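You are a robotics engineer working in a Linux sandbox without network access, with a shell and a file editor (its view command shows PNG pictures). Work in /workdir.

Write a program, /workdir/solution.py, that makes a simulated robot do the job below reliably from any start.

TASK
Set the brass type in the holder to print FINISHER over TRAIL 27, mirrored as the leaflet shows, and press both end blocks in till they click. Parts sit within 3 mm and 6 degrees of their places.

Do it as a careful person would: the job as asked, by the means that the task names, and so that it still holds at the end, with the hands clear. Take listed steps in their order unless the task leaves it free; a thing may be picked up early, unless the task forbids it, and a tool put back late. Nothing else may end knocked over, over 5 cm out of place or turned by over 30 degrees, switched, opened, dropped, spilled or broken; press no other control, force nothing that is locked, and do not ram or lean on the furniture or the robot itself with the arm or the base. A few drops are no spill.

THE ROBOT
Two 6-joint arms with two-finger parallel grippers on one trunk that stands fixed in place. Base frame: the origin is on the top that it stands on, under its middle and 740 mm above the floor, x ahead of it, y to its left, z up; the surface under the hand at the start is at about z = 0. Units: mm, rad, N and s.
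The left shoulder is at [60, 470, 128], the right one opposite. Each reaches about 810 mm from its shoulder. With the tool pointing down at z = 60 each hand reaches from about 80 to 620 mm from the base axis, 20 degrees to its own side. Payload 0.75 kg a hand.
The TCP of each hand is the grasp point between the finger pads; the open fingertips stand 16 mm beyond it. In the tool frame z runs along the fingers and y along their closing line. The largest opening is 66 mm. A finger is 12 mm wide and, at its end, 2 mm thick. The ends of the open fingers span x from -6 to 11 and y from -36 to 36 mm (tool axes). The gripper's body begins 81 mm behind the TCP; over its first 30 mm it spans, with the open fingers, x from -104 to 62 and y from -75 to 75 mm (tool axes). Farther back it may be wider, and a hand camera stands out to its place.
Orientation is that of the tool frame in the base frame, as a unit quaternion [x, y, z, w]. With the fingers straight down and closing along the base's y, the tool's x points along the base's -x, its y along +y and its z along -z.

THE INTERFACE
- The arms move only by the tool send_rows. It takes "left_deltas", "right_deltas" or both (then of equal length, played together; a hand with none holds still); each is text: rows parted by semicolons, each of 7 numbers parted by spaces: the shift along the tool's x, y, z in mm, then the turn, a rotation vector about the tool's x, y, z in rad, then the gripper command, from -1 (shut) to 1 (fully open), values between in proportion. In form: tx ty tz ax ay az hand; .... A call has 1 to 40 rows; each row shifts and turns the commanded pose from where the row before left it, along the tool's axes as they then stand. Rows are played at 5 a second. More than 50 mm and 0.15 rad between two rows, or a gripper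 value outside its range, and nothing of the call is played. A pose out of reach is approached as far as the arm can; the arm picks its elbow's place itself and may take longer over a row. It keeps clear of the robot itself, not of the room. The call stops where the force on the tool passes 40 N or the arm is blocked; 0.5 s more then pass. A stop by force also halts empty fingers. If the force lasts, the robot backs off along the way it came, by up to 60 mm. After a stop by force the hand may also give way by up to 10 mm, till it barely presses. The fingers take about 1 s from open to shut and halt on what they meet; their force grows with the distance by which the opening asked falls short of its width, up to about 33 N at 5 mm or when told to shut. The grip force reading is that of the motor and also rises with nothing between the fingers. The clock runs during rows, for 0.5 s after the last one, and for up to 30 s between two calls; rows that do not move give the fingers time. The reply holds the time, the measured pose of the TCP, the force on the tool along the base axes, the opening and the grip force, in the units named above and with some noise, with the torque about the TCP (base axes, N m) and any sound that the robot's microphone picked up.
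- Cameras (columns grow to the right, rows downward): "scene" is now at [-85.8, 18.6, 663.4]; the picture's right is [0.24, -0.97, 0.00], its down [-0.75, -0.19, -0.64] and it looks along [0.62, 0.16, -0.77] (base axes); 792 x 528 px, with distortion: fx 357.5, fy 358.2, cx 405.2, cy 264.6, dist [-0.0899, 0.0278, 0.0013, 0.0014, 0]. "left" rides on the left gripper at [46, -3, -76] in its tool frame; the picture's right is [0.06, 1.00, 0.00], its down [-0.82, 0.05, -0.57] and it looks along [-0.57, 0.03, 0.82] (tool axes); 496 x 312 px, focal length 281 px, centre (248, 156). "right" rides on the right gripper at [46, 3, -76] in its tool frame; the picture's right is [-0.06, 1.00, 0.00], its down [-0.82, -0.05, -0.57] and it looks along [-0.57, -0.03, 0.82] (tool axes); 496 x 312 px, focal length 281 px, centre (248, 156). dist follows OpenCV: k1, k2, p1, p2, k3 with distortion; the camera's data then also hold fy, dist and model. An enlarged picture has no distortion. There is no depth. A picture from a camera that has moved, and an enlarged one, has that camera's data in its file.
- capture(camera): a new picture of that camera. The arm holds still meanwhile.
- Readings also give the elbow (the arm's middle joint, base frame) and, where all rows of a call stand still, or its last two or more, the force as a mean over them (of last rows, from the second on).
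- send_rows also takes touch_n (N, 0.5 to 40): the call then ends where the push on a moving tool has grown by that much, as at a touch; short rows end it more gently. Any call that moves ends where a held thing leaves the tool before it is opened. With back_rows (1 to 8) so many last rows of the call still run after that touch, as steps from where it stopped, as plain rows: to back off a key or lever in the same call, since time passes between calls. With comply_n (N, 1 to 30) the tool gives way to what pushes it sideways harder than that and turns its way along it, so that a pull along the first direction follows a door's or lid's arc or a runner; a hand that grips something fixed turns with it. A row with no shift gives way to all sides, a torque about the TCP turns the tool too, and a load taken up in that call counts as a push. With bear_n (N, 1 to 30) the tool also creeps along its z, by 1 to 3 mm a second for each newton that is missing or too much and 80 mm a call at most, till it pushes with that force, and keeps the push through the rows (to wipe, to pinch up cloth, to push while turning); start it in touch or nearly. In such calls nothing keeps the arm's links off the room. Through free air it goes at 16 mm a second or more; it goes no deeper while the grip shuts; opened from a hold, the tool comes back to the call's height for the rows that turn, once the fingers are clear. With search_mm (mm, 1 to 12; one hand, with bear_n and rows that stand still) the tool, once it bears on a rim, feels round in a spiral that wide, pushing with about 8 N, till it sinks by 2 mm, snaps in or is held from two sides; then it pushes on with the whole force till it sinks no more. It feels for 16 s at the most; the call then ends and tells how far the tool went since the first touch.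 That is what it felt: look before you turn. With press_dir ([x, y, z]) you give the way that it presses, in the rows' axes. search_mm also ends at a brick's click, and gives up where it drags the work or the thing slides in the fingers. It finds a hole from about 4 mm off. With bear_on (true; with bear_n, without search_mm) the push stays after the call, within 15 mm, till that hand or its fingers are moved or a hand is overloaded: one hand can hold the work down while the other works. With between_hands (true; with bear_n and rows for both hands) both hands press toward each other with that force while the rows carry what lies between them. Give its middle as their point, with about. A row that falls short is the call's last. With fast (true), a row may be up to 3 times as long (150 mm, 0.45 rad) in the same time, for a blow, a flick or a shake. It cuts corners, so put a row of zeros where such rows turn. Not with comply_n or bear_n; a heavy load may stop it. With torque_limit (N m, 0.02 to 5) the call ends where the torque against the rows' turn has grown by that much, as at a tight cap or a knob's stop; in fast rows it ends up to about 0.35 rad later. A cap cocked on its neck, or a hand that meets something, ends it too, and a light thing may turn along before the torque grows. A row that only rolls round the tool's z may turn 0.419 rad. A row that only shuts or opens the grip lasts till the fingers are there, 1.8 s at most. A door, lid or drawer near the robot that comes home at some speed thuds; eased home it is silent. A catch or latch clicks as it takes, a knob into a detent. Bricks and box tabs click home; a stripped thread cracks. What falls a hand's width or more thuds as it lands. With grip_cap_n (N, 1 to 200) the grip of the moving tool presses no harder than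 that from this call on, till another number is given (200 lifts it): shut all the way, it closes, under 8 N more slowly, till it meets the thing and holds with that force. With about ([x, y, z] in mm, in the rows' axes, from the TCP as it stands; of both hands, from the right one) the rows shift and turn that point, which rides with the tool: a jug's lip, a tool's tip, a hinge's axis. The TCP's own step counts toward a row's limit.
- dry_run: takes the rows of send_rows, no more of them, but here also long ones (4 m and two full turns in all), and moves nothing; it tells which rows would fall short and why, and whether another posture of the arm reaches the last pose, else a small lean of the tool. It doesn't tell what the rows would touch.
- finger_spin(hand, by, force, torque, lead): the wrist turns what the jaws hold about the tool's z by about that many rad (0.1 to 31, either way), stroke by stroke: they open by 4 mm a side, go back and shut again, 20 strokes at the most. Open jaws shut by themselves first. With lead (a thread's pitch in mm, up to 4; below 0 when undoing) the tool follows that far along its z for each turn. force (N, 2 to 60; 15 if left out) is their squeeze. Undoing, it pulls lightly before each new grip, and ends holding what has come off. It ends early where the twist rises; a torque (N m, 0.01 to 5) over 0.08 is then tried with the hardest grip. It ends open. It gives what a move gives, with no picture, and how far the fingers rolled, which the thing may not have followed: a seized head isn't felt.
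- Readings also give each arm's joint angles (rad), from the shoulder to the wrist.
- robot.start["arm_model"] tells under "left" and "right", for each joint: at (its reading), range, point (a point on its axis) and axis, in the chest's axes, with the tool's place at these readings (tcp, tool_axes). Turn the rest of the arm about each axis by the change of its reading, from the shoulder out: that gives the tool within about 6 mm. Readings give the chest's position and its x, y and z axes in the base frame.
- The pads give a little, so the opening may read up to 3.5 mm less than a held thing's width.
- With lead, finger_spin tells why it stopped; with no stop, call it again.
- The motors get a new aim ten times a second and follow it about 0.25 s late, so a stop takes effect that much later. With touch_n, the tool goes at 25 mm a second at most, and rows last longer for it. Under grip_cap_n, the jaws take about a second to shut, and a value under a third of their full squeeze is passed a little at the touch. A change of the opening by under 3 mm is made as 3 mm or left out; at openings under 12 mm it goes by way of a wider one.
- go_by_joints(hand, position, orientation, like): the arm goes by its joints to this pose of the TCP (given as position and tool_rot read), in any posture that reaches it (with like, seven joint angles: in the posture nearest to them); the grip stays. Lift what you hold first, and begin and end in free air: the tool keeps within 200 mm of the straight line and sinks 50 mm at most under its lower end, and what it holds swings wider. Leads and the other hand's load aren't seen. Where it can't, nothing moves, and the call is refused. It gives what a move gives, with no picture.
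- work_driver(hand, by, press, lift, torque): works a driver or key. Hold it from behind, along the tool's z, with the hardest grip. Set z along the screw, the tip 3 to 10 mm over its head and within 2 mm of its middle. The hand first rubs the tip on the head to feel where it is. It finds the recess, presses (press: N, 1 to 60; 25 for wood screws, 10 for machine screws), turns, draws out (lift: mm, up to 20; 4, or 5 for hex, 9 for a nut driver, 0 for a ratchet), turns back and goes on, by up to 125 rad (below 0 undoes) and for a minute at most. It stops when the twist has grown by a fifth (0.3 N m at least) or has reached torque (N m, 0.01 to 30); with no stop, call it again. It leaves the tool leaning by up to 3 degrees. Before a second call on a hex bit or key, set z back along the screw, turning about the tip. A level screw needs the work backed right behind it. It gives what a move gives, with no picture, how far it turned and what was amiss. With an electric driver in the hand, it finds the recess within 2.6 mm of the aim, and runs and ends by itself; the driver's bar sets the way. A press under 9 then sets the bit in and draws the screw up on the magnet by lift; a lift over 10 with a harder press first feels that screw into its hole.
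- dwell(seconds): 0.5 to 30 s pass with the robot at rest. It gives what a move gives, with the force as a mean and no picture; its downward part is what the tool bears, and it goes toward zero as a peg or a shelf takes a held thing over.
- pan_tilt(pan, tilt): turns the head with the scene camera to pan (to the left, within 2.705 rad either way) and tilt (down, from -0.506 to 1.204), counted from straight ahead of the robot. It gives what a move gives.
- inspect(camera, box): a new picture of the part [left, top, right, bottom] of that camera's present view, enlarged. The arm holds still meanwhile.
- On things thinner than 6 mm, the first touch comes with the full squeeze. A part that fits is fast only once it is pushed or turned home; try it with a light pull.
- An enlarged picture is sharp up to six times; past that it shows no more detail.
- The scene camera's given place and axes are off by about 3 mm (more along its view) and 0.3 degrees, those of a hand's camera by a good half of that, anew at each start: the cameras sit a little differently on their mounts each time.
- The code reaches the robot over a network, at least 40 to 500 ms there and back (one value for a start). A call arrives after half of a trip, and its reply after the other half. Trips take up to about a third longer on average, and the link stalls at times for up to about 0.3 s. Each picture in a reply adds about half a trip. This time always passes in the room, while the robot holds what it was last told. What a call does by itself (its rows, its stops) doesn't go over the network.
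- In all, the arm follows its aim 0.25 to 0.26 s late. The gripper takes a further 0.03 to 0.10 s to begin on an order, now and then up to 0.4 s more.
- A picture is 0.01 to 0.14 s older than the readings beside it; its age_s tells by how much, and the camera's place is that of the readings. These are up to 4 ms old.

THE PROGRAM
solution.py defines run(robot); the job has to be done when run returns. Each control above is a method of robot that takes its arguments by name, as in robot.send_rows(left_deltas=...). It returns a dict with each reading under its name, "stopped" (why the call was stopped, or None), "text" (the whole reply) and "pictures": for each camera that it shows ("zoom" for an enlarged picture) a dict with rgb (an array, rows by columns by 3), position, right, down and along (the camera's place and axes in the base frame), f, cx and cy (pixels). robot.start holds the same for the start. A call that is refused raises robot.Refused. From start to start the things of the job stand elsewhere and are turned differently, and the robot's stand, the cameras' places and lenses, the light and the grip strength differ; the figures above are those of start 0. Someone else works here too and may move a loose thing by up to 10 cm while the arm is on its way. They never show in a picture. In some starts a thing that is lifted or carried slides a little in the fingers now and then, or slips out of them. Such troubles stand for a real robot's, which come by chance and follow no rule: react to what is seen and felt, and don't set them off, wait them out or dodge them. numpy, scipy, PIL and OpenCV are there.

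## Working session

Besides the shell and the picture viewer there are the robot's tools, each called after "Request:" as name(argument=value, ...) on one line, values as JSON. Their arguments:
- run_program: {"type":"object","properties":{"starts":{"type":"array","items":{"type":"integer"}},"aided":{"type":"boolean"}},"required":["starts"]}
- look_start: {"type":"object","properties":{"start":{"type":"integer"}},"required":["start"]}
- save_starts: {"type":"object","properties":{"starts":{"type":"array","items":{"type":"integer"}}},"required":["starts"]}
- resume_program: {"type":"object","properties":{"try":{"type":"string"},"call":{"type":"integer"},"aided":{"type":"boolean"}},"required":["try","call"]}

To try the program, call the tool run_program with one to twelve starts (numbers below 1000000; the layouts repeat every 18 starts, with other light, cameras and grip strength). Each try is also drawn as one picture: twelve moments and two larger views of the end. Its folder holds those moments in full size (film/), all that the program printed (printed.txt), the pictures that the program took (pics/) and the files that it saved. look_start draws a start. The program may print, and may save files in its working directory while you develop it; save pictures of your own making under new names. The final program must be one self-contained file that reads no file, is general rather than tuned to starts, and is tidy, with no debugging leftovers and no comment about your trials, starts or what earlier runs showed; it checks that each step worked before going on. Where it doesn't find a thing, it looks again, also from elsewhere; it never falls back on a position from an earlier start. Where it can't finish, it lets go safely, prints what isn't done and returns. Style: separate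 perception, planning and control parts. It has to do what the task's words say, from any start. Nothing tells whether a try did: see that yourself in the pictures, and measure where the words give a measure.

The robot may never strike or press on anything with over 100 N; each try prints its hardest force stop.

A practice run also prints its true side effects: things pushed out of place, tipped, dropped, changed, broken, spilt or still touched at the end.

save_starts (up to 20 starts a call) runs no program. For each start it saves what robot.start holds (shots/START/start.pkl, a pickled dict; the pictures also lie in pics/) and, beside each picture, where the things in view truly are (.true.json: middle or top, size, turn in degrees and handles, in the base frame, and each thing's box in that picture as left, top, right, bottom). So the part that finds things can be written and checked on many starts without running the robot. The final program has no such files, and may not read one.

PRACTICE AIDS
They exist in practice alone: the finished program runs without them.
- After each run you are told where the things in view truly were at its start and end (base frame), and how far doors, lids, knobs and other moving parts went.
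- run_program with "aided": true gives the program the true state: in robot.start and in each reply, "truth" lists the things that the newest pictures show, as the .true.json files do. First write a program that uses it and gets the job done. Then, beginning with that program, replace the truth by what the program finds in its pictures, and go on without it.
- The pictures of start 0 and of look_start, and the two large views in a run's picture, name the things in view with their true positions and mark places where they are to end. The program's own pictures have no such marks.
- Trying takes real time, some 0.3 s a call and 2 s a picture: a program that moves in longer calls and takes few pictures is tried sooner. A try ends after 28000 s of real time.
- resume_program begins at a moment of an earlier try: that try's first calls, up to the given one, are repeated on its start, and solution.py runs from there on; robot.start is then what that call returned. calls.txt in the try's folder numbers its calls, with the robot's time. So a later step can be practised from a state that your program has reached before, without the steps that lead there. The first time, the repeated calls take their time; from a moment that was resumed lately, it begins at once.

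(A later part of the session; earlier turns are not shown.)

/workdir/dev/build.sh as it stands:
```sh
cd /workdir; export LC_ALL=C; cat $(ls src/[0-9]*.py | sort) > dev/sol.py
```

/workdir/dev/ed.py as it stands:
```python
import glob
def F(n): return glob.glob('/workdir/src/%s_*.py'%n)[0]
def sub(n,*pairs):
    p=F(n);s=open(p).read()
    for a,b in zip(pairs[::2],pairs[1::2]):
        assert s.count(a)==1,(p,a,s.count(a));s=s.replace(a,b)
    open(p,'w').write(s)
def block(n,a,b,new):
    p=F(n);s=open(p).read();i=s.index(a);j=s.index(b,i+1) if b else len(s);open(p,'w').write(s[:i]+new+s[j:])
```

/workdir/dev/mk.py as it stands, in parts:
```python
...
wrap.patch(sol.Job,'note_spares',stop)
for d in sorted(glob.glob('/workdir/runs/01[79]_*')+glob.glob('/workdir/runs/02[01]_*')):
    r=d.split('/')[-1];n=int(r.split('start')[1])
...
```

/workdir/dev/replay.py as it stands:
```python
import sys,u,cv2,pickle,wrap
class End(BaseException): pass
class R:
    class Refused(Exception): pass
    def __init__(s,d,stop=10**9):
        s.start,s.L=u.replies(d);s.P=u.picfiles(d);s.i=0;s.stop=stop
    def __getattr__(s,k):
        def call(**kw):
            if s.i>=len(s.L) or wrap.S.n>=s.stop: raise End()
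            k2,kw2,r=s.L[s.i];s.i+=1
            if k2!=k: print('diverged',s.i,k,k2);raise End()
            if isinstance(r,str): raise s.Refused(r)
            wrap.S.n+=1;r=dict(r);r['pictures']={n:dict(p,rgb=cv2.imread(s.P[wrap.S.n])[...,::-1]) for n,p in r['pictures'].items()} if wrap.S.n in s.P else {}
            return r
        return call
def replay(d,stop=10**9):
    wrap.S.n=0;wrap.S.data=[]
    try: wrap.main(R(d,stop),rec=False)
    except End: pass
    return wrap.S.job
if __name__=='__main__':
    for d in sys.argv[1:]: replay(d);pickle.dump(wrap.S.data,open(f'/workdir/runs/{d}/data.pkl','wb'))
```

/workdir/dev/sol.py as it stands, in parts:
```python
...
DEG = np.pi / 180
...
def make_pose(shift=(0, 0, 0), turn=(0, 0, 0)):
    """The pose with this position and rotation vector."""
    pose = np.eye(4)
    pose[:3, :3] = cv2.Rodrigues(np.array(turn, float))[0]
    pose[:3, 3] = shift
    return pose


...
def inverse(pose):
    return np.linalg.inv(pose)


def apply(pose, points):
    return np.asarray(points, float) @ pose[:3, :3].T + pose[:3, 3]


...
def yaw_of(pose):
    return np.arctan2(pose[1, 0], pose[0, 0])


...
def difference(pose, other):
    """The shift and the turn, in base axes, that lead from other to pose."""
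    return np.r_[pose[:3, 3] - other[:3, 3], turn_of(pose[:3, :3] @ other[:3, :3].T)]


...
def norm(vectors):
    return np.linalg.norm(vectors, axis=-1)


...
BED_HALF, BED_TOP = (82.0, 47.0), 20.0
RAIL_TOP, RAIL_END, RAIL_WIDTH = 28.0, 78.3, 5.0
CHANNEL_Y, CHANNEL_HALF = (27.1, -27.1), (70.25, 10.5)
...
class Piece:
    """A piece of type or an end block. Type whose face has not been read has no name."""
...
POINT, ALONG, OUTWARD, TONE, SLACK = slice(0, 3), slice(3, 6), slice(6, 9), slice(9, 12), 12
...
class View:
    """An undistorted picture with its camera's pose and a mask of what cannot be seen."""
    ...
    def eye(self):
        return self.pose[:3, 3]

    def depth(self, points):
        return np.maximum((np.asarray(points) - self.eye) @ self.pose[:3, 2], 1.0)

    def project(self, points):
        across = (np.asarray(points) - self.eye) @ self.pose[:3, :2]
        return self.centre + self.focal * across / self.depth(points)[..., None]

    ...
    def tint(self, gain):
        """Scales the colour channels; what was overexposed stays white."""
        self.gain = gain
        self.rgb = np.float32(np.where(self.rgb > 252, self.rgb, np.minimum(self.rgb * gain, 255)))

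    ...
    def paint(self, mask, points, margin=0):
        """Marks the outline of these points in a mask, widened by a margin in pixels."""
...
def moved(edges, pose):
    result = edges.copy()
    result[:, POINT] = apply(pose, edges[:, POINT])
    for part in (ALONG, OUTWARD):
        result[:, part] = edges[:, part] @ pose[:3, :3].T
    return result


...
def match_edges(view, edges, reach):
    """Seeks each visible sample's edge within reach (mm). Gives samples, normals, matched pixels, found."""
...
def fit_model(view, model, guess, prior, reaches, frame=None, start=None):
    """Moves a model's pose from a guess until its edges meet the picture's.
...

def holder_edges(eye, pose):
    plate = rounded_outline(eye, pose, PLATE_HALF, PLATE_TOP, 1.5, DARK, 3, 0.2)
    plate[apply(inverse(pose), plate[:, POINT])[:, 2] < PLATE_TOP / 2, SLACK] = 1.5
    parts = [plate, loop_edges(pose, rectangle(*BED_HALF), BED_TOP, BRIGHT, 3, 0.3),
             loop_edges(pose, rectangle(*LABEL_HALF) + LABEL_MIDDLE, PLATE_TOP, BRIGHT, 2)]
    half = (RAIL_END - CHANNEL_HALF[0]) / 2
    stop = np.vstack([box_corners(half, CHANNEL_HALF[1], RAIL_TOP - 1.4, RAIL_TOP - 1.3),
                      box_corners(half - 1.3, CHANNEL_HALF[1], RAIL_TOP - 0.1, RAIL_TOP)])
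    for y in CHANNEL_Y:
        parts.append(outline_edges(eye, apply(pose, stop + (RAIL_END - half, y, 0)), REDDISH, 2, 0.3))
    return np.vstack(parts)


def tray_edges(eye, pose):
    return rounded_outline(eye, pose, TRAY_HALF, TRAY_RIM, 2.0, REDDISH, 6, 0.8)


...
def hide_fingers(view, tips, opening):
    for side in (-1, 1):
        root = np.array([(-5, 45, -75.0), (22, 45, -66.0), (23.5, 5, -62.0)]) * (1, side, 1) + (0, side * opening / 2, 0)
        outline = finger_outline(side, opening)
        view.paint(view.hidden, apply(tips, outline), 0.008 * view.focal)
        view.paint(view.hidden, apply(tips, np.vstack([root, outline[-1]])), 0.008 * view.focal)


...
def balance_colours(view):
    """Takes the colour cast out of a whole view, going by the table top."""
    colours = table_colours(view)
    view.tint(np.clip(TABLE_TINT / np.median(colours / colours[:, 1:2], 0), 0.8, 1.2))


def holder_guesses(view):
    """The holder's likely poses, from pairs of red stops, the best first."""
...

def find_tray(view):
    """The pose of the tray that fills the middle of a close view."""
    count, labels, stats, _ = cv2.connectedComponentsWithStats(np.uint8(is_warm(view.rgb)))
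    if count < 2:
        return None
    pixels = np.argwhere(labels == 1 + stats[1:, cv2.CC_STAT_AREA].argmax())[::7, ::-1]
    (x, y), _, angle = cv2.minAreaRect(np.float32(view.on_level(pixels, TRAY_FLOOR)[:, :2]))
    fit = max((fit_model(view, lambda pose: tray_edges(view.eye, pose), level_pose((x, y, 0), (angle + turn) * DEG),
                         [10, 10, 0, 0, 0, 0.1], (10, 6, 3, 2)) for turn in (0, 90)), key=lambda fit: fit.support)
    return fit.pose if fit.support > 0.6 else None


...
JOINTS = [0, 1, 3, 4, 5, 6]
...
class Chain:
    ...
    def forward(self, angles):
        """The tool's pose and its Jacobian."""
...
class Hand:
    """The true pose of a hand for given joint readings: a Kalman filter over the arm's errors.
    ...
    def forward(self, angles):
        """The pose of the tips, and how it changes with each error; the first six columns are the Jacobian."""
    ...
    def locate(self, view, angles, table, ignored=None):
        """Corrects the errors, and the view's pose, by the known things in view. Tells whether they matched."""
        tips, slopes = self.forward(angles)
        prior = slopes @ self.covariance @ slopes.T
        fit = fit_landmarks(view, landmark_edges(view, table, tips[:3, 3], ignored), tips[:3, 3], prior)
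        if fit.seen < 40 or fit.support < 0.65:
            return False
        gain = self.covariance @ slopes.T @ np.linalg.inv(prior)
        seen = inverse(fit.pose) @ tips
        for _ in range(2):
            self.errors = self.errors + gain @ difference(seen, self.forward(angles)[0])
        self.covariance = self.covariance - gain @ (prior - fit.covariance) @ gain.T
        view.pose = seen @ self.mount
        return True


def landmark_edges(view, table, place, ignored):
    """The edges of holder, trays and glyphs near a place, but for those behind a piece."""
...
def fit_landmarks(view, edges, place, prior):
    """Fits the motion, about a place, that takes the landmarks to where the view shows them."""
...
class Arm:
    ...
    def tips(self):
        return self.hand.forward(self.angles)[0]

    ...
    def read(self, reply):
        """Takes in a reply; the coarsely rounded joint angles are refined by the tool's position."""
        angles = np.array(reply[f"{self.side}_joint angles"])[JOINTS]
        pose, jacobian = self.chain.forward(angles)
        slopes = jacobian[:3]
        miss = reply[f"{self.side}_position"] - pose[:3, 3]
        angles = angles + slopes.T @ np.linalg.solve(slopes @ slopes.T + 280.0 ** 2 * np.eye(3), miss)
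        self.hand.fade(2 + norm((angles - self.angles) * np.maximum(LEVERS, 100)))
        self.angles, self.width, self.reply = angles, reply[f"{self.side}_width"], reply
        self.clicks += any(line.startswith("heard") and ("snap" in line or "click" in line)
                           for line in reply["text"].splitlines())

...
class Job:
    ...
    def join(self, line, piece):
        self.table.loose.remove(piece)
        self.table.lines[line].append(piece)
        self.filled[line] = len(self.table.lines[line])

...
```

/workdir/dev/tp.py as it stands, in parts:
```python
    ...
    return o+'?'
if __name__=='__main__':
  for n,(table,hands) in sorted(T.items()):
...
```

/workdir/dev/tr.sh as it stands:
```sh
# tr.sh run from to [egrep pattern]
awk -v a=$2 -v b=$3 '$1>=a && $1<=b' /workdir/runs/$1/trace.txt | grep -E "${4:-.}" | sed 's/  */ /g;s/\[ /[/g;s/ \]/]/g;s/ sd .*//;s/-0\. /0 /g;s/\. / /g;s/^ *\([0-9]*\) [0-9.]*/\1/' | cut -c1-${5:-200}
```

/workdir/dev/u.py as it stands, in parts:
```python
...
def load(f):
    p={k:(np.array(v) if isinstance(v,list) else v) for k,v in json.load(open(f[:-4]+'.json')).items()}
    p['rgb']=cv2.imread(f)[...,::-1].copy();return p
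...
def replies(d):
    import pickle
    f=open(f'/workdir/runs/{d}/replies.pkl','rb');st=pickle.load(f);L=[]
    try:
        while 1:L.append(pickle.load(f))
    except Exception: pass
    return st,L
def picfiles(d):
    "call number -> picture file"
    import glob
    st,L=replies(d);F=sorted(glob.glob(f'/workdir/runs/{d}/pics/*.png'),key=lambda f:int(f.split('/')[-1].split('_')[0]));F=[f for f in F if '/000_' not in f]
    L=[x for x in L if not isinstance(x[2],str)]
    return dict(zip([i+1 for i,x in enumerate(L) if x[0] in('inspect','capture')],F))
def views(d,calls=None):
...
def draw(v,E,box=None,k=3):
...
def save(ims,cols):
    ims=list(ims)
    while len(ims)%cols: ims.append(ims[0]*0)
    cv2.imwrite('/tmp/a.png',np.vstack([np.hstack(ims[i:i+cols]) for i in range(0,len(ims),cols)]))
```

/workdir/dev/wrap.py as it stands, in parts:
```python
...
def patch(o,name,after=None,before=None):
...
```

```bash
cd /workdir/dev && cat > lv.py <<'E'
"lv.py run:calls : landmark overlay"
import sys,u,pickle
from sol import *
ims=[]
for a in sys.argv[1:]:
    d,c=a.split(':');c=[int(x) for x in c.split(',')];V=u.views(d,c)
    for x in pickle.load(open(f'../runs/{d}/data.pkl','rb')):
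        if x[0]=='look' and x[2] in c:
            v=View(V[x[2]][1]);v.pose=x[3];hide_fingers(v,x[4],x[5]);ims.append(cv2.resize(u.draw(v,landmark_edges(v,x[8][1],x[4][:3,3],x[8][0]),None,2),None,fx=.8,fy=.8,interpolation=cv2.INTER_AREA))
u.save(ims,2)
E
python3 lv.py 023_start34:15,17; for f in ../runs/01[79]*/trace.txt ../runs/02*/trace.txt; do echo -n "$(echo $f | cut -d/ -f3 | sed 's/_start/:/') "; grep -A1 -E "glide . .* 120\. *\] miss" $f | grep loc | head -2 | sed -E 's/.*loc n[0-9]+ //; s/ sd.*//; s/ +/ /g' | tr '\n' ' '; echo; done
```

```text
017:0 s0.95 [ 0.1 -0.3 -0.2 0.7 1.2 -1.1] s0.97 [-5.4 -2. 1.3 1.3 1.3 0.2] 
017:10 s0.75 [ 16.3 -17.4 -3. -3.3 -1.6 3.5] s0.95 [ 3.4 6.2 0.6 -0.1 2.5 1.6] 
017:5 s0.92 [-4.2 -2.2 0.2 1. -0.3 0.9] s0.92 [ 0.1 -6.3 0.2 -0.1 -2.7 0.4] 
017:9 s0.89 [ 1.4 -4.1 -0.5 -3. 2.3 1.6] s0.96 [ 3.1 3.1 -1.5 0.5 -2.5 0.4] 
019:11 s0.91 [-6.1 2.9 2.4 2.6 1.7 -2.9] s0.94 [-2.4 7. 0.8 1.8 1.1 -1.3] 
019:12 s0.92 [-2.1 1.7 1.3 3.2 0.9 0.6] s0.95 [ 5. -3.2 2.3 0.8 -1.4 -1.3] 
019:13 s0.95 [-2. 0.1 1.7 0.9 0.6 -0.2] s0.99 [-0.6 -0.4 0.1 2. 1.6 -7.8] 
019:14 s0.88 [-0.8 -4.4 -0.8 -1.2 -1.5 -1.5] s0.95 [-2.2 -7.7 0.2 -1.6 -1.7 0. ] 
019:15 s0.96 [ 3.5 3.2 -0.8 2. -2.9 4.1] s0.97 [-2.8 -1.2 1.7 2.3 2.9 -0.7] 
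019:16 s0.99 [ 1.9 0.5 -2.8 0.2 -3.6 -0.6] s0.99 [-4.7 1.1 1.1 0.2 1.5 1.1] 
019:17 s0.92 [ 1.7 3.3 2.3 1.6 -0.8 -1.9] s0.94 [ 8.2 -1.1 -0.7 0.9 -2.7 3.4] 
019:9 s0.88 [ 1.5 -3.9 -0.5 -3. 2.4 1.5] s0.98 [ 3.3 3.4 -2.2 0.9 -2.3 0.7] 
020:1 s0.93 [-2.3 -1.2 2.1 -0.2 0.5 3. ] s0.92 [-1. -4. 0. -0.6 -3.3 4.5] 
020:15 s0.96 [ 3.6 3. -0.7 2. -2.8 4. ] s0.97 [-3.1 -1.1 1.6 2.3 2.9 -0.7] 
020:16 s0.99 [ 1.7 0.5 -3. 0.1 -3.6 -0.6] s0.99 [-4.7 1. 1.1 0.2 1.5 1.1] 
020:2 s0.38 [ 13.7 13.6 -12.8 0.5 -2.7 2.7] s0.99 [-0.7 8.6 2.2 2.2 -2.5 2.4] 
021:16 s1.00 [ 1.6 0.6 -2.6 0.2 -3.7 -0.6] s0.99 [-4.7 1.1 1.3 0.2 1.5 1.2] 
021:3 s0.89 [ 4.1 -3.6 -1.8 -3.6 0.5 -1.9] s0.91 [ 2.1 5.8 1.2 2. -2.8 1. ] 
021:4 s0.57 [ -4. -16.4 11.2 -3.6 1.4 6.1] s0.99 [-9.3 -9.8 3.8 -5.2 1.3 4.6] 
021:6 s0.96 [ 1.7 1. 2.2 1.8 1. -2.2] s0.94 [ 3.3 2.4 0.1 0.7 0.7 -3.5] 
021:7 s1.00 [-7.1 3.3 -0.3 2.2 2.3 -1.2] s0.92 [ 0.7 5.5 0.3 1.4 0.5 -2.5] 
021:8 s0.94 [ 2.3 -2.4 0.7 -0.4 -0.8 -1.8] s0.94 [-1.8 8.3 1.8 3. -1.9 -4.9] 
023:22 s0.96 [ -4.8 -12.8 1.3 -5.1 -0.7 4.9] s0.91 [ 1.8 -11.8 3.7 -0.9 2.7 -0.7] 
023:23 s0.92 [-2.9 3.1 -0.6 0.9 -0.2 1. ] s0.93 [ 1.6 -1.6 0.1 -0.2 -2.6 0.6] 
023:24 s0.96 [-2.7 -0.4 1.9 1.8 1. -2.2] s0.99 [-0.4 2. 0.2 0. 1.1 -3.6] 
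023:32 s0.87 [ 5.2 -5.9 -0.1 -1.2 -1.2 -1.2] s0.38 [ 11.6 -15.3 -12.6 -0.2 -2.8 1.4] 
023:33 s0.96 [ 1.7 2.5 0. 2.2 -2.6 4.1] s0.97 [-3.7 -1.7 1.6 2.3 2.8 -0.7] 
023:34 s0.75 [16.5 -8.7 8.8 0.5 -0.8 2.2] s0.99 [1.1 4.1 0.6 0.3 1.3 1.1] 
```

View /tmp/a.png

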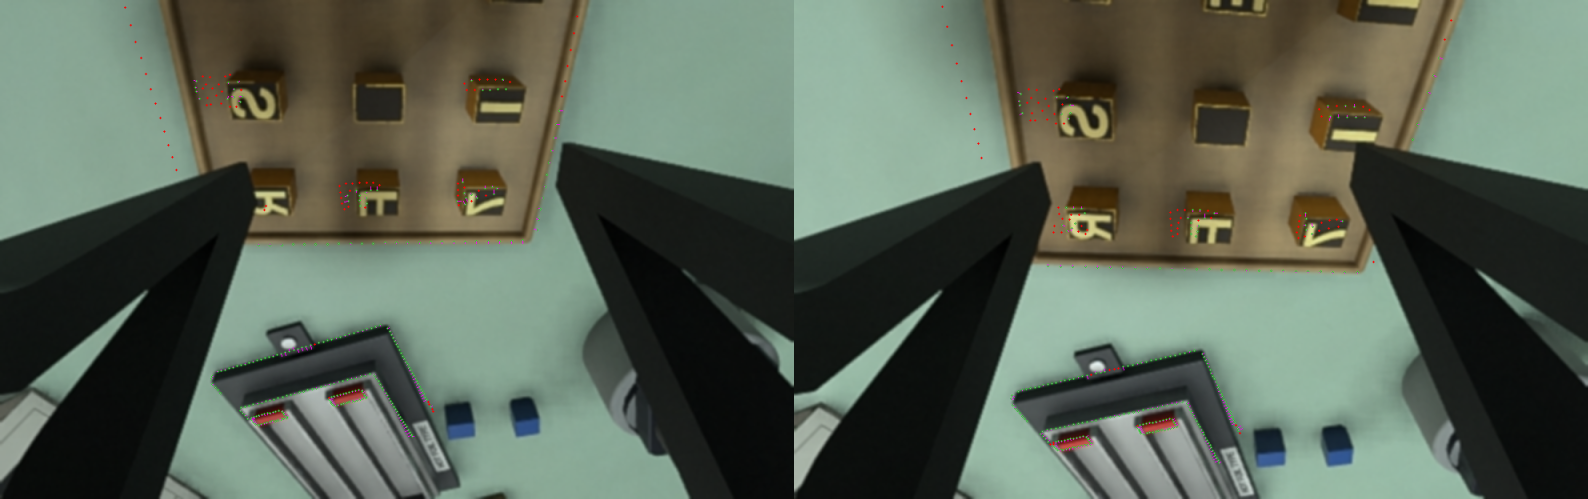

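```bash
cd /workdir/dev && cat > tl.py <<'E'
import u,pickle,glob,sys,time,copy,sol,os
from sol import *
def cases():
    if os.path.exists('first.pkl'): return pickle.load(open('first.pkl','rb'))
    C=[]
    for d in sorted(glob.glob('/workdir/runs/01[79]_*')+glob.glob('/workdir/runs/02[013-9]_*')+glob.glob('/workdir/runs/03?_*')):
        r=d.split('/')[-1];D=[x for x in pickle.load(open(d+'/data.pkl','rb')) if x[0]=='look'];st=u.replies(r)[0]
        for side in ('left','right'):
            X=[x for x in D if x[1]==side][:2];V=u.views(r,[x[2] for x in X])
            for x in X:
                h=Hand(st,side);h.mount=inverse(x[4])@x[3];C.append((r,x[2],h,np.array(V[x[2]][2][side+'_joint angles'])[JOINTS],V[x[2]][1],x[5],x[8][1]))
    pickle.dump(C,open('first.pkl','wb'));return C
def trial(c,rng=None,base=None):
    r,n,h0,a,p,w,table=c;h=copy.deepcopy(h0)
    if rng is not None: h.errors=base+rng.normal(size=30)*h.DOUBT
    v=View(p);tips=h.forward(a)[0];v.pose=tips@h.mount;hide_fingers(v,tips,w)
    ok=h.locate(v,a,table);return ok,F[0],h
F=[None];_f=sol.fit_landmarks
def f(*a): F[0]=_f(*a);return F[0]
sol.fit_landmarks=f
if __name__=='__main__':
    rng=np.random.default_rng(0);C=cases();N=collections.Counter();t=time.time();S=[];bad=[]
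    for c in C[int(sys.argv[1])::2]:
        ok,fit,h=trial(c);S.append(fit.support)
        if fit.support<.8: print(c[:2],ok,fit.seen,'%.2f'%fit.support);continue
        for k in range(5):
            ok,g,h2=trial(c,rng,h.errors);e=norm(difference(h.forward(c[3])[0],h2.forward(c[3])[0])[:3])
            N['rej' if not ok else 'good' if e<4 else 'WRONG']+=1
            if e>=4: bad.append('%.2f/%.0f'%(g.support,e))
    print(N,'%.2fs'%((time.time()-t)/(len(S)+sum(N.values()))),np.percentile(S,[0,5,10,50]),*sorted(bad)[-12:])
E
python3 tl.py 0;  python3 tl.py 1
```

```text
Traceback (most recent call last):
  File "/workdir/dev/tl.py", line 22, in <module>
    rng=np.random.default_rng(0);C=cases();N=collections.Counter();t=time.time();S=[];bad=[]
                                   ~~~~~^^
  File "/workdir/dev/tl.py", line 7, in cases
    r=d.split('/')[-1];D=[x for x in pickle.load(open(d+'/data.pkl','rb')) if x[0]=='look'];st=u.replies(r)[0]
                                                 ~~~~^^^^^^^^^^^^^^^^^^^^
FileNotFoundError: [Errno 2] No such file or directory: '/workdir/runs/017_start0/data.pkl'
Traceback (most recent call last):
  File "/workdir/dev/tl.py", line 22, in <module>
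    rng=np.random.default_rng(0);C=cases();N=collections.Counter();t=time.time();S=[];bad=[]
                                   ~~~~~^^
  File "/workdir/dev/tl.py", line 7, in cases
    r=d.split('/')[-1];D=[x for x in pickle.load(open(d+'/data.pkl','rb')) if x[0]=='look'];st=u.replies(r)[0]
                                                 ~~~~^^^^^^^^^^^^^^^^^^^^
FileNotFoundError: [Errno 2] No such file or directory: '/workdir/runs/017_start0/data.pkl'
```

```bash
cd /workdir/dev && df -h /workdir | tail -1; sed -i 's/01\[79\]_/019_/' tl.py; python3 -c "import tl;print(len(tl.cases()))"; export OMP_NUM_THREADS=1; python3 tl.py 0 &  python3 tl.py 1; wait
```

```text
/dev/vda        252G  7.0G   75G   9% /
96
('020_start2', 14) False 240 0.38
('021_start4', 13) False 200 0.57
('023_start22', 13) False 196 0.54
('023_start32', 40) False 293 0.38
('023_start33', 14) False 217 0.63
('023_start34', 15) True 341 0.75
Counter({'good': 127, 'rej': 77, 'WRONG': 6}) 1.33s [0.38 0.55 0.71 0.94] 0.58/7 0.59/8 0.60/19 0.61/26 0.62/20 0.63/23 0.68/9 0.69/4 0.73/6 0.76/7 0.78/5 0.79/4
('019_start9', 57) False 348 0.53
('021_start4', 15) False 205 0.47
('021_start8', 38) True 379 0.73
('023_start22', 15) False 217 0.41
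('023_start32', 42) False 266 0.38
Counter({'good': 143, 'rej': 64, 'WRONG': 8}) 1.32s [0.38 0.49 0.79 0.94] 0.64/16 0.64/18 0.65/22 0.65/24 0.66/4 0.67/5 0.68/10 0.74/7 0.75/5 0.76/7 0.76/7 0.76/7
```

```bash
cd /workdir/dev && python3 - <<'E'
from ed import *
block('5','def fit_landmarks','def fit_held','''def fit_landmarks(view, edges, place, prior):
    """Fits the motion, about a place, that takes the landmarks to where the view shows them.

    While the match is poor, the fit starts afresh from other motions that the prior allows.
    """
    def fitted(offset, reaches):
        start = frame @ make_pose(offset[:3], offset[3:]) @ inverse(frame)
        return fit_model(view, lambda pose: moved(edges, pose), np.eye(4), prior, reaches, frame, start)

    frame, fine = make_pose(place), [4, 2.5, 1.5, 1]
    doubt = np.sqrt(np.diag(prior)[:3].max())
    coarse = [reach for reach in (20, 14, 10, 6) if reach < 4 + 2 * doubt]
    offsets = np.random.default_rng(0).multivariate_normal(np.zeros(6), prior, int(4 * doubt))
    best = fitted(np.zeros(6), fine)
    for offset in np.vstack([np.zeros(6), offsets]):
        if best.support > 0.85:
            break
        best = max(best, fitted(offset, coarse + fine), key=lambda fit: fit.support * min(fit.seen, 150))
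    return fitted(best.offset, fine[1:]) if doubt > 3 else best


''')
E
sh build.sh; export OMP_NUM_THREADS=1; python3 tl.py 0 &  python3 tl.py 1; wait
```

```text
Counter({'good': 236, 'rej': 4}) 0.17s [0.83 0.88 0.9  0.94] 0.30/38 0.42/32 0.44/27 0.59/22
Counter({'good': 238, 'rej': 2}) 0.17s [0.83 0.89 0.9  0.94] 0.26/39 0.33/33
```

```bash
cd /workdir/dev && python3 - <<'E'
import glob,re,numpy as np
for f in sorted(glob.glob('../runs/019*/trace.txt')+glob.glob('../runs/02[013]*/trace.txt')):
    A=np.array([(int(m[1]),int(m[2]),float(m[3]),max(map(float,m[4].split()[:3]))) for m in re.finditer(r'(\d+) +\S+ +loc n(\d+) s(\S+) .*sd \[(.*)\]',open(f).read())])
    b=A[A[:,1]>=100];print(f.split('/')[2],len(A),'few %d'%(A[:,1]<40).sum(),'<.65: %d  <.8: %d'%((b[:,2]<.65).sum(),(b[:,2]<.8).sum()),'maxsd %.1f'%A[:,3].max(),b[b[:,2]<.72][:8,0].astype(int))
E
```

```text
019_start11 236 few 64 <.65: 0  <.8: 6 maxsd 4.2 [216]
019_start12 219 few 48 <.65: 0  <.8: 1 maxsd 1.6 []
019_start13 203 few 49 <.65: 0  <.8: 0 maxsd 2.1 []
019_start14 229 few 64 <.65: 1  <.8: 1 maxsd 6.7 [428]
019_start15 126 few 7 <.65: 0  <.8: 8 maxsd 2.0 []
019_start16 87 few 4 <.65: 0  <.8: 0 maxsd 1.4 []
019_start17 218 few 67 <.65: 0  <.8: 0 maxsd 2.1 []
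019_start9 198 few 17 <.65: 0  <.8: 6 maxsd 1.8 []
020_start1 281 few 69 <.65: 2  <.8: 6 maxsd 4.6 [123 125 129 155]
020_start15 317 few 51 <.65: 1  <.8: 12 maxsd 1.2 [195 251]
020_start16 166 few 28 <.65: 0  <.8: 6 maxsd 3.1 [325 560]
020_start2 240 few 58 <.65: 5  <.8: 14 maxsd 6.4 [ 14  16 139 152 154 162 528 590]
021_start16 189 few 24 <.65: 0  <.8: 12 maxsd 1.1 [184 366 380]
021_start3 304 few 89 <.65: 1  <.8: 4 maxsd 4.7 [56]
021_start4 250 few 31 <.65: 5  <.8: 11 maxsd 1.4 [ 13  15 223 237 254 267 284 305]
021_start6 341 few 72 <.65: 3  <.8: 9 maxsd 4.5 [ 562  592  825  830 1154]
021_start7 374 few 26 <.65: 4  <.8: 33 maxsd 1.3 [ 283  332  623  958 1041 1106 1217 1255]
021_start8 263 few 35 <.65: 2  <.8: 11 maxsd 1.4 [215 456 494]
023_start22 261 few 23 <.65: 0  <.8: 5 maxsd 1.4 [593]
023_start23 335 few 26 <.65: 1  <.8: 11 maxsd 1.4 [757 851]
023_start24 275 few 74 <.65: 0  <.8: 4 maxsd 1.5 [ 60 558]
023_start32 314 few 86 <.65: 3  <.8: 21 maxsd 6.9 [ 40 462 464 517 853 886]
023_start33 291 few 56 <.65: 3  <.8: 6 maxsd 2.0 [111 152 489 491]
023_start34 317 few 59 <.65: 14  <.8: 36 maxsd 3.2 [ 19  60 101 166 204 266 339 342]
```

```bash
cd /workdir/dev && python3 lv.py 020_start1:125 021_start7:283,623 023_start32:462 021_start4:237 020_start2:152; python3 -c "
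import cv2;a=cv2.imread('/tmp/a.png');cv2.imwrite('/tmp/a.png',cv2.resize(a,None,fx=.8,fy=.8,interpolation=cv2.INTER_AREA))"
```

```text
(no output)
```

View /tmp/a.png

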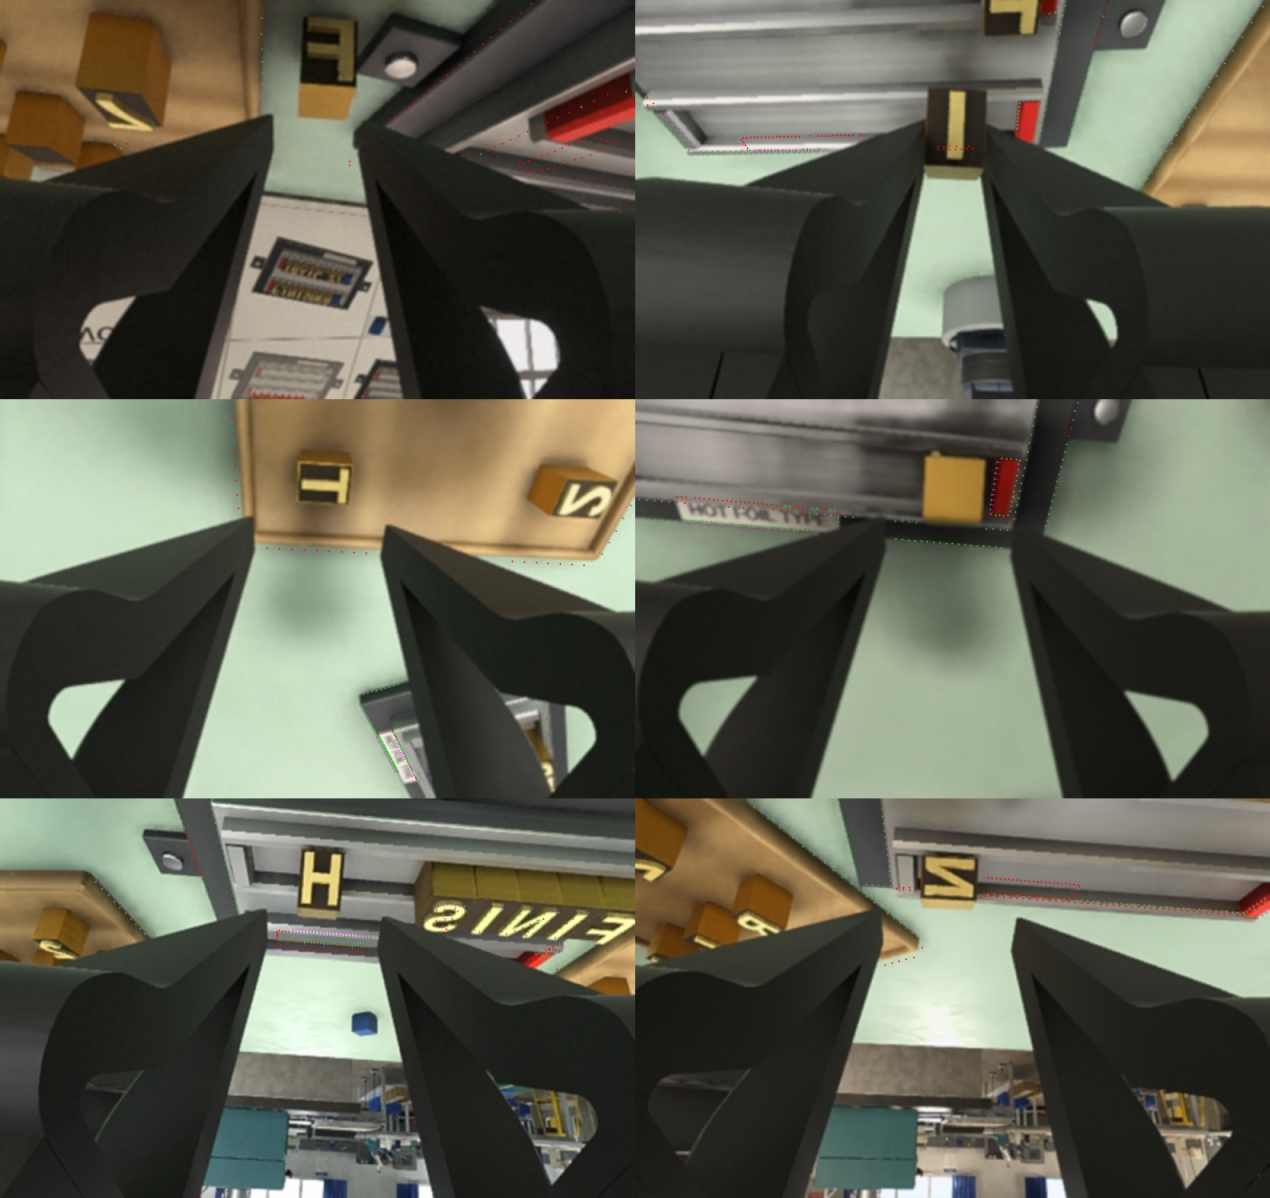

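```bash
cd /workdir/dev && python3 - <<'E'
from ed import *
sub('3','''REDDISH, 2, 0.3))
    return np.vstack(parts)
''','''REDDISH, 2, 0.3))
    edges = np.vstack(parts)
    return edges[~behind_bed(apply(inverse(pose), eye), apply(inverse(pose), edges[:, POINT]))]
''','''def holder_edges(''','''def behind_bed(eye, points):
    """Which points are hidden by the bed or its rails; all in the holder's frame."""
    hidden = np.zeros(len(points), bool)
    for top, half in ((BED_TOP, BED_HALF), (RAIL_TOP, (RAIL_END, CHANNEL_Y[0] + CHANNEL_HALF[1] + RAIL_WIDTH))):
        crossings = points + (eye - points) * (top - points[:, 2:]) / (eye[2] - points[:, 2:])
        hidden |= (points[:, 2] < top - 2) & np.all(abs(crossings[:, :2]) < half, 1)
    return hidden


def holder_edges(''')
sub('5','''        if fit.seen < 40 or fit.support < 0.65:
            return False
''','''        if fit.seen < 40 or fit.support < (0.65 if np.diag(prior)[:3].max() < 25 else 0.8):
            if fit.seen > 100:
                self.covariance = self.covariance + np.diag(0.05 * self.DOUBT ** 2)
            return False
''','''by the known things in view. Tells whether they matched."""''','''by the known things in view.

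        Tells whether they matched. Where plenty are in view and do not match, the doubt grows.
        """''')
E
sh build.sh; cat > tk.py <<'E'
"refit all tracking looks"
import u,pickle,sys,sol,sol_021
from sol import *
for r in sys.argv[1:]:
    D=[x for x in pickle.load(open(f'../runs/{r}/data.pkl','rb')) if x[0]=='look'];P=u.picfiles(r);R=[]
    for x in D:
        v=View(u.load(P[x[2]]));v.pose=x[3];hide_fingers(v,x[4],x[5])
        if x[6] is not None or x[5]<21: v.paint(v.hidden,Piece(x[6],x[4]@x[7]).corners,5)
        pr=np.diag(np.r_[[1.5]*3,[.01]*3]**2);F=[m.fit_landmarks(v,m.landmark_edges(v,x[8][1],x[4][:3,3],x[8][0]),x[4][:3,3],pr) for m in (sol_021,sol)]
        if F[1].seen>=40: R.append((x[2],F[0].support,F[1].support,norm(F[0].offset[:3]-F[1].offset[:3])))
    R=np.array(R);print(r,np.percentile(R[:,1:],[0,2,10,50,90,100],0).T.ravel(),R[R[:,2]<.78,0].astype(int))
E
export OMP_NUM_THREADS=1; (python3 tl.py 0; python3 tk.py 021_start7 020_start2) &  (python3 tl.py 1; python3 tk.py 023_start32 021_start4); wait
```

```text
Counter({'good': 238, 'rej': 2}) 0.13s [0.84 0.89 0.9  0.94] 0.26/39 0.33/33
Counter({'good': 236, 'rej': 4}) 0.14s [0.83 0.89 0.91 0.95] 0.30/38 0.42/32 0.44/27 0.59/22
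023_start32 [0.33 0.71 0.8  0.91 0.99 1.   0.35 0.77 0.83 0.94 0.99 1.   0.   0.   0.   0.01 0.19 1.4 ] [ 40  68 126 256 659 686 707 859]
021_start4 [0.13 0.64 0.86 0.96 1.   1.   0.15 0.8  0.91 0.98 1.   1.   0.   0.   0.   0.02 0.33 2.88] [ 13  15 305 416]
021_start7 [0.54 0.63 0.78 0.93 1.   1.   0.59 0.72 0.84 0.96 1.   1.   0.   0.   0.   0.01 0.27 2.14] [ 196  236  287  440  469  471  527  575  647  655  665 1106 1115 1287 1386 1450 1460]
020_start2 [0.26 0.62 0.82 0.93 0.99 1.   0.22 0.8  0.86 0.96 1.   1.   0.   0.   0.   0.04 0.34 8.23] [ 14  16 590]
```

```bash
cd /workdir/dev && python3 lv.py 021_start7:236,469 023_start32:68,659; python3 -c "
import cv2;a=cv2.imread('/tmp/a.png');cv2.imwrite('/tmp/a.png',cv2.resize(a,None,fx=.9,fy=.9,interpolation=cv2.INTER_AREA))"; sh tr.sh 023_start32 135 215 'TAKE|PUT|SETB|DROP|confirm|held|CIRC|FALL|STAND|grip' 150
```

```text
136 grip 36.0 w 35.9 f 0.1
138 confirm 'I' [0.1 -0.2 -1.1 0 0 0.6] s1.00 l0.90
140 TAKE left 'I' [199.7 -0.7 10.5] up [0 0 1.] -> [404.4 157.8 20.] up [0 0 1.] pitch -0/0 36.0 final
142 confirm 'I' [-0.7 2.1 -1.2 0 0 -0.7] s1.00 l0.89
144 confirm 'I' [1 0.5 0.2 0 0 0.1] s1.00 l0.85
146 grip 0.0 w 18.9 f 32.9
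146 DROP 'I' 4 7
148 SETBACK the I has slipped out of the fingers
149 grip 0.0 w 0.0 f 25.4
150 grip 12.0 w 12.1 f 0.1
161 CIRCLE left [195.9 17.9 14.]
173 FALLEN 4 0.66 (' ', [199.5, 3.7, 10.5], [0.0, 0.0, 1.0])
175 TAKE right None [199.5 3.7 10.5] up [0 0 -1.] -> [213 7 14.2] up [0.9 0 -0.3] pitch -40/30 36.0 
177 confirm_fallen [-2 4 0.]
179 confirm_fallen [0 -1.5 0.]
182 grip 0.0 w 18.9 f 32.9
184 PUT_DOWN right 
190 grip 36.0 w 35.9 f 0.1
202 CIRCLE left [214.9 12.6 14.]
214 FALLEN 4 1.05 (None, [219.2, 3.4, 5.6], [1.0, 0.0, -0.03])
214 TAKE left None [219.2 3.4 5.6] up [-1 0 -0.] -> [280 63.6 2.6] up [-0.3 0 0.9] pitch 42/-30 36.0 
```

View /tmp/a.png

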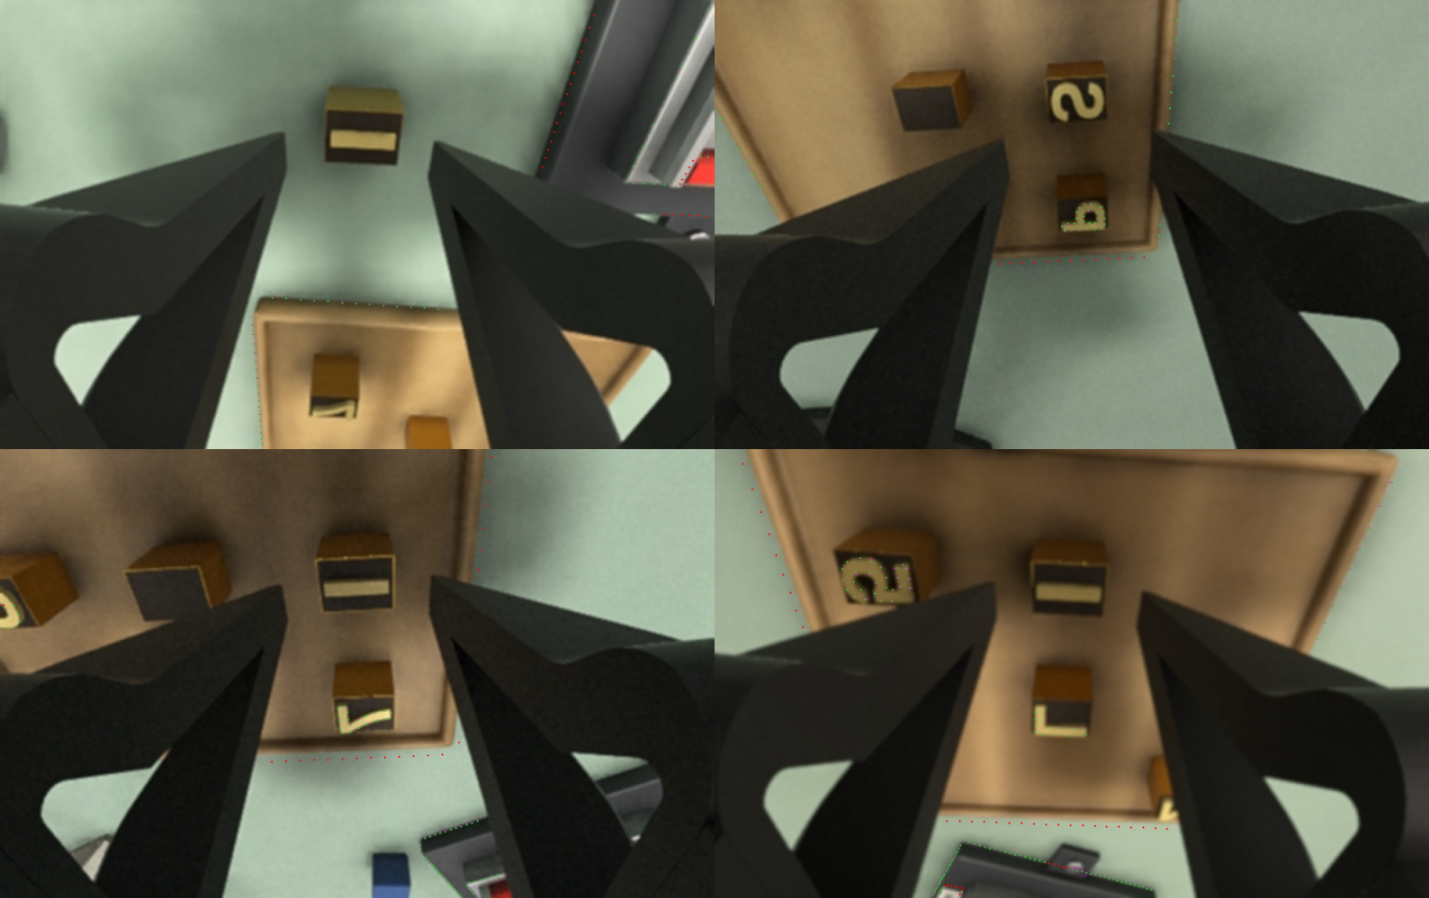

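```bash
cd /workdir/dev && cat > tt.py <<'E'
import replay,glob,pickle,sol,wrap
from sol import *
class Stop(replay.End): pass
def stop(*a): raise Stop()
G={}
wrap.patch(sol.Surveyor,'gather',before=stop)
wrap.patch(sol,'find_tray',lambda t,b,v:t is not None and G.setdefault(r,[]).append((v,t)))
for d in sorted(glob.glob('/workdir/runs/01[79]_*')+glob.glob('/workdir/runs/02[013]_*')):
    r=d.split('/')[-1];replay.replay(r,40)
pickle.dump(G,open('/tmp/trays.pkl','wb'))
for r in sorted(G,key=lambda r:int(r.split('start')[1])%18):
    o=[]
    for v,t in G[r]:
        e,n,p,f=match_edges(v,tray_edges(v.eye,t),7);m=((p-v.project(e[:,:3]))*n).sum(1)*v.depth(e[:,:3])/v.focal;q=apply(inverse(t),e[:,:3])
        o.append('%4.0f:'%(yaw_of(t)/DEG)+' '.join('%4.1f%s'%(np.median(m[k]),'t' if np.median(q[k,2])>6 else 'b') for k in [(s*q[:,a]>76)&(abs(q[:,1-a])<70) for a in (0,1) for s in (-1,1)]))
    print(r[:3],r[9:].rjust(2),*o,sep=' | ')
E
python3 tt.py
```

```text
017 |  0 |   88:-0.0b -2.9t -0.9t -0.6b |  109:-2.9t -0.0b -0.6t -0.4b
020 |  1 |  105:-0.0b -2.9t -0.8t -0.6b |   99:-3.3t -0.0b -0.7t -0.6b
020 |  2 |   73:-0.6t -1.6t -0.7t -0.6b |  125:-1.4t -0.8t -0.7t -0.5b
021 |  3 |  114:-0.4b -2.2t -0.7t -0.5b |   68:-0.1b -2.4t -0.7t -0.6b
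021 |  4 |   96:-0.0b -2.8t -0.7t -0.6b |   91:-0.2t -2.4b -0.6t -0.5b
023 | 22 |   96:-0.0b -2.7t -0.6t -0.5b |   92:-0.2t -2.4b -0.6t -0.5b
017 |  5 |  100: 0.0b -3.3t -0.7t -0.6b |   72:-0.8t -1.8t -0.8t -0.6b
023 | 23 |  100:-0.0b -3.2t -0.8t -0.7b |   72:-0.6t -1.8t -0.7t -0.6b
021 |  6 |   89:-0.0b -2.8t -0.7t -0.5b |   98:-2.4t -0.5b -0.7t -0.6b
023 | 24 |   89:-0.3b -2.3t -0.5t -0.7b |   98:-1.0t -1.7b -0.6t -0.4b
021 |  7 |   63: 0.0b -2.9t -0.8t -0.6b |   87:-2.8t -0.1b -0.6t -0.5b
021 |  8 |  101:-0.0b -2.7t -0.8t -0.6b |   71:-0.1t -2.2t -0.7t -0.6b
017 |  9 |   89:-0.1b -2.7t -0.9t -0.6b |  108:-2.8t -0.1b -0.5t -0.4b
019 |  9 |   89:-0.1b -2.7t -0.9t -0.6b |  108:-2.8t -0.1b -0.5t -0.4b
017 | 10 |   65:-0.0b -2.9t -0.8t -0.6b |   61:-0.2t -2.1t -0.7t -0.6b
019 | 11 |  102:-0.1b -2.6t -0.7t -0.5b |   94:-0.3t -2.6b -0.6t -0.5b
019 | 12 |   96:-0.0b -2.7t -0.7t -0.5b |   59:-0.0b -2.5t -0.6t -0.5b
019 | 13 |  118:-0.9b -1.6t -0.9t -0.6b |   87:-0.5t -2.1b -0.9t -0.6b
019 | 14 |   62:-0.0b -2.7t -0.8t -0.6b |  112:-0.1b -2.9t -0.7t -0.5b
023 | 32 |   62:-0.0b -2.7t -0.7t -0.6b |  112:-1.8b -1.5t -0.7t -0.6b
019 | 15 |  123: 1.2t  0.4b  2.0t  0.9b
020 | 15 |  123: 1.2t  0.4b  2.0t  0.9b
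023 | 33 |  105: 0.0b -3.1t -0.7t -0.6b |  123:-2.8t -0.0b -0.5t -0.5b
019 | 16 |   95:-0.0b -3.1t -0.7t -0.6b |   70:-2.2t -0.5b -0.6t -0.6b
020 | 16 |   95:-0.0b -3.1t -0.6t -0.5b |   70:-2.2t -0.5b -0.6t -0.6b
021 | 16 |   95:-0.0b -3.2t -0.6t -0.5b |   70:-2.2t -0.6b -0.6t -0.5b
023 | 34 |   95:-0.0b -2.9t -0.6t -0.5b |   70:-1.0t -1.9b -0.8t -0.5b
019 | 17 |  112:-1.8b -1.2t -0.9t -0.8b |  105:-2.8t -0.1b -0.8t -0.6b
```

```bash
cd /workdir/dev && python3 - <<'E'
import replay,sol,wrap,u,sol_021
from sol import *
class Stop(replay.End): pass
def stop(*a): raise Stop()
wrap.patch(sol.Surveyor,'gather',before=stop)
wrap.patch(sol,'fit_model',lambda f,b,v,m,g,p,*a,**k:print(v.focal,f.seen,'%.2f'%f.support,f.offset*wrap.U,f.pose[:3,3]))
replay.replay('019_start15',40)
E
grep SURVEY ../runs/019_start15/trace.txt | head -1 | cut -c1-120; head -16 ../runs/019_start15/calls.txt | cut -c1-100
```

```text
281.0 131 1.00 [-2.   1.8  4.   0.  -0.   0.1] [-2.   1.8  4. ]
281.0 127 1.00 [ 0.6 -0.3 -0.9 -0.2  0.1 -0. ] [ 0.6 -0.3 -0.9]
356.5 470 0.21 [-4.7 -0.6 -0.   0.   0.   1.2] [823.3   6.5  -0. ]
356.5 433 0.29 [ 0.8  0.2 -0.   0.  -0.  -0.1] [967.9 -39.8  -0. ]
356.5 477 0.73 [-0.9 -1.1  0.   0.   0.   0. ] [384. 170.   0.]
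356.5 434 0.29 [ 0.  -0.7  0.  -0.  -0.  -0.1] [386.2  21.1   0. ]
1536.7 480 0.81 [-0.3 -3.4  2.8 -2.9  1.   0.6] [380.6 170.3   2.8]
1501.8 110 0.48 [ 4.7  6.2  0.  -0.   0.  -0.1] [287.3 428.8   0. ]
1501.8 110 0.54 [ 2.2  2.5  0.  -0.  -0.  -0.4] [281.6 423.    0. ]
1490.1 110 0.49 [ 4.5 -1.9  0.  -0.  -0.   1.4] [326.7 -97.    0. ]
1490.1 110 0.76 [ 1.6  1.9  0.  -0.   0.   0.4] [319.5 -97.5   0. ]
  11    2.6 SURVEY [380. 169.] leaf [641.6 132.5 119.2] trays 2 bare 379 strays [] 20 '#'(475,152,62) 'A'(323,480,-75) '
1 1.4 s go_by_joints
2 1.4 s inspect
3 2.6 s go_by_joints
4 2.8 s inspect
5 2.9 s inspect
6 3.2 s inspect
7 3.4 s inspect
8 3.5 s inspect
9 3.7 s inspect
10 3.9 s inspect
11 9.4 s inspect
12 13.3 s send_rows
13 13.5 s inspect
14 16.6 s send_rows
15 16.7 s inspect
16 23.1 s send_rows
```

```bash
cd /workdir/dev && cat > tho.py <<'E'
import u,glob,pickle,os,sol
from sol import *
if not os.path.exists('hold.pkl'):
    C=[]
    for d in sorted(glob.glob('/workdir/runs/01[79]_*')+glob.glob('/workdir/runs/02[013-9]_*')+glob.glob('/workdir/runs/03?_*')):
        r=d.split('/')[-1];V=[x[1] for n,x in sorted(u.views(r,range(12)).items()) if x[0]['camera']=='scene'];C.append((r,V[0],V[1]))
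    pickle.dump(C,open('hold.pkl','wb'))
C=pickle.load(open('hold.pkl','rb'));U=np.array([1,1,1,1/DEG,1/DEG,1/DEG])
def get(c):
    w=View(c[1]);balance_colours(w);v=View(c[2]);v.tint(w.gain);return v,holder_guesses(w)[0]
def old(v,g): return fit_model(v,lambda p:holder_edges(v.eye,p),g,[10,10,10,.006,.006,.1],(6,3,1.5,1))
if __name__=='__main__':
    for c in C:
        v,g=get(c);f=old(v,g);print(c[0],'%.2f'%f.support,f.offset*U)
        if c[0]=='019_start15': u.save([u.draw(v,holder_edges(v.eye,p),(150,100,650,430),2)[::1,::1] for p in (f.pose,)],1)
E
python3 tho.py
```

```text
017_start0 0.89 [ 0.76 -1.59  4.97  0.42 -0.08 -0.1 ]
017_start10 0.87 [-0.04 -0.83  2.76  0.08 -0.   -0.06]
017_start5 0.92 [ 0.38 -1.78  5.07  0.26  0.09 -0.11]
017_start9 0.97 [-0.51  1.96 -1.07  0.35  0.05  0.07]
019_start11 0.85 [ 0.87 -2.81  7.    0.55  0.   -0.13]
019_start12 0.84 [ 1.13 -4.15  8.51  0.31  0.05  0.  ]
019_start13 0.97 [-1.32  2.82 -2.74  0.14  0.21  0.23]
019_start14 0.85 [-0.6   1.97 -1.24  0.22  0.1   0.01]
019_start15 0.81 [-0.32 -3.4   2.83 -2.88  1.05  0.6 ]
019_start16 0.86 [-0.3  -2.74  7.62  0.68 -0.3  -0.  ]
019_start17 0.86 [ 0.25 -1.12  3.57  0.24 -0.05 -0.02]
019_start9 0.97 [-0.51  1.97 -1.09  0.36  0.05  0.07]
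020_start1 0.83 [-0.25 -0.49  2.86  0.5  -0.3  -0.15]
020_start15 0.80 [-0.34 -3.38  2.81 -2.87  1.07  0.6 ]
020_start16 0.86 [-0.32 -2.75  7.63  0.68 -0.3   0.02]
020_start2 0.85 [ 0.22 -0.73  2.76  0.1  -0.07 -0.08]
021_start16 0.86 [-0.31 -2.74  7.61  0.68 -0.3   0.01]
021_start3 0.85 [-0.36  1.54 -0.26  0.45 -0.02 -0.1 ]
021_start4 0.84 [-0.31  0.87  0.76  0.47  0.07 -0.05]
021_start6 0.88 [ 0.92 -2.3   5.39  0.19  0.22 -0.01]
021_start7 0.84 [ 0.19 -1.72  4.15  0.19 -0.15 -0.21]
021_start8 0.89 [-0.69  1.45 -1.26  0.1   0.01  0.03]
023_start22 0.85 [-0.38  0.62  0.9   0.39 -0.03 -0.11]
023_start23 0.84 [-0.2  -0.82  2.73  0.28 -0.09 -0.07]
023_start24 0.85 [-0.77  2.32 -2.2   0.28  0.06 -0.03]
023_start32 0.85 [-0.32  1.2  -0.15  0.02  0.03 -0.03]
023_start33 0.84 [ 0.92 -3.1   6.89  0.55 -0.1  -0.06]
023_start34 0.87 [-0.16  0.7   0.02  0.25 -0.04 -0.04]
```

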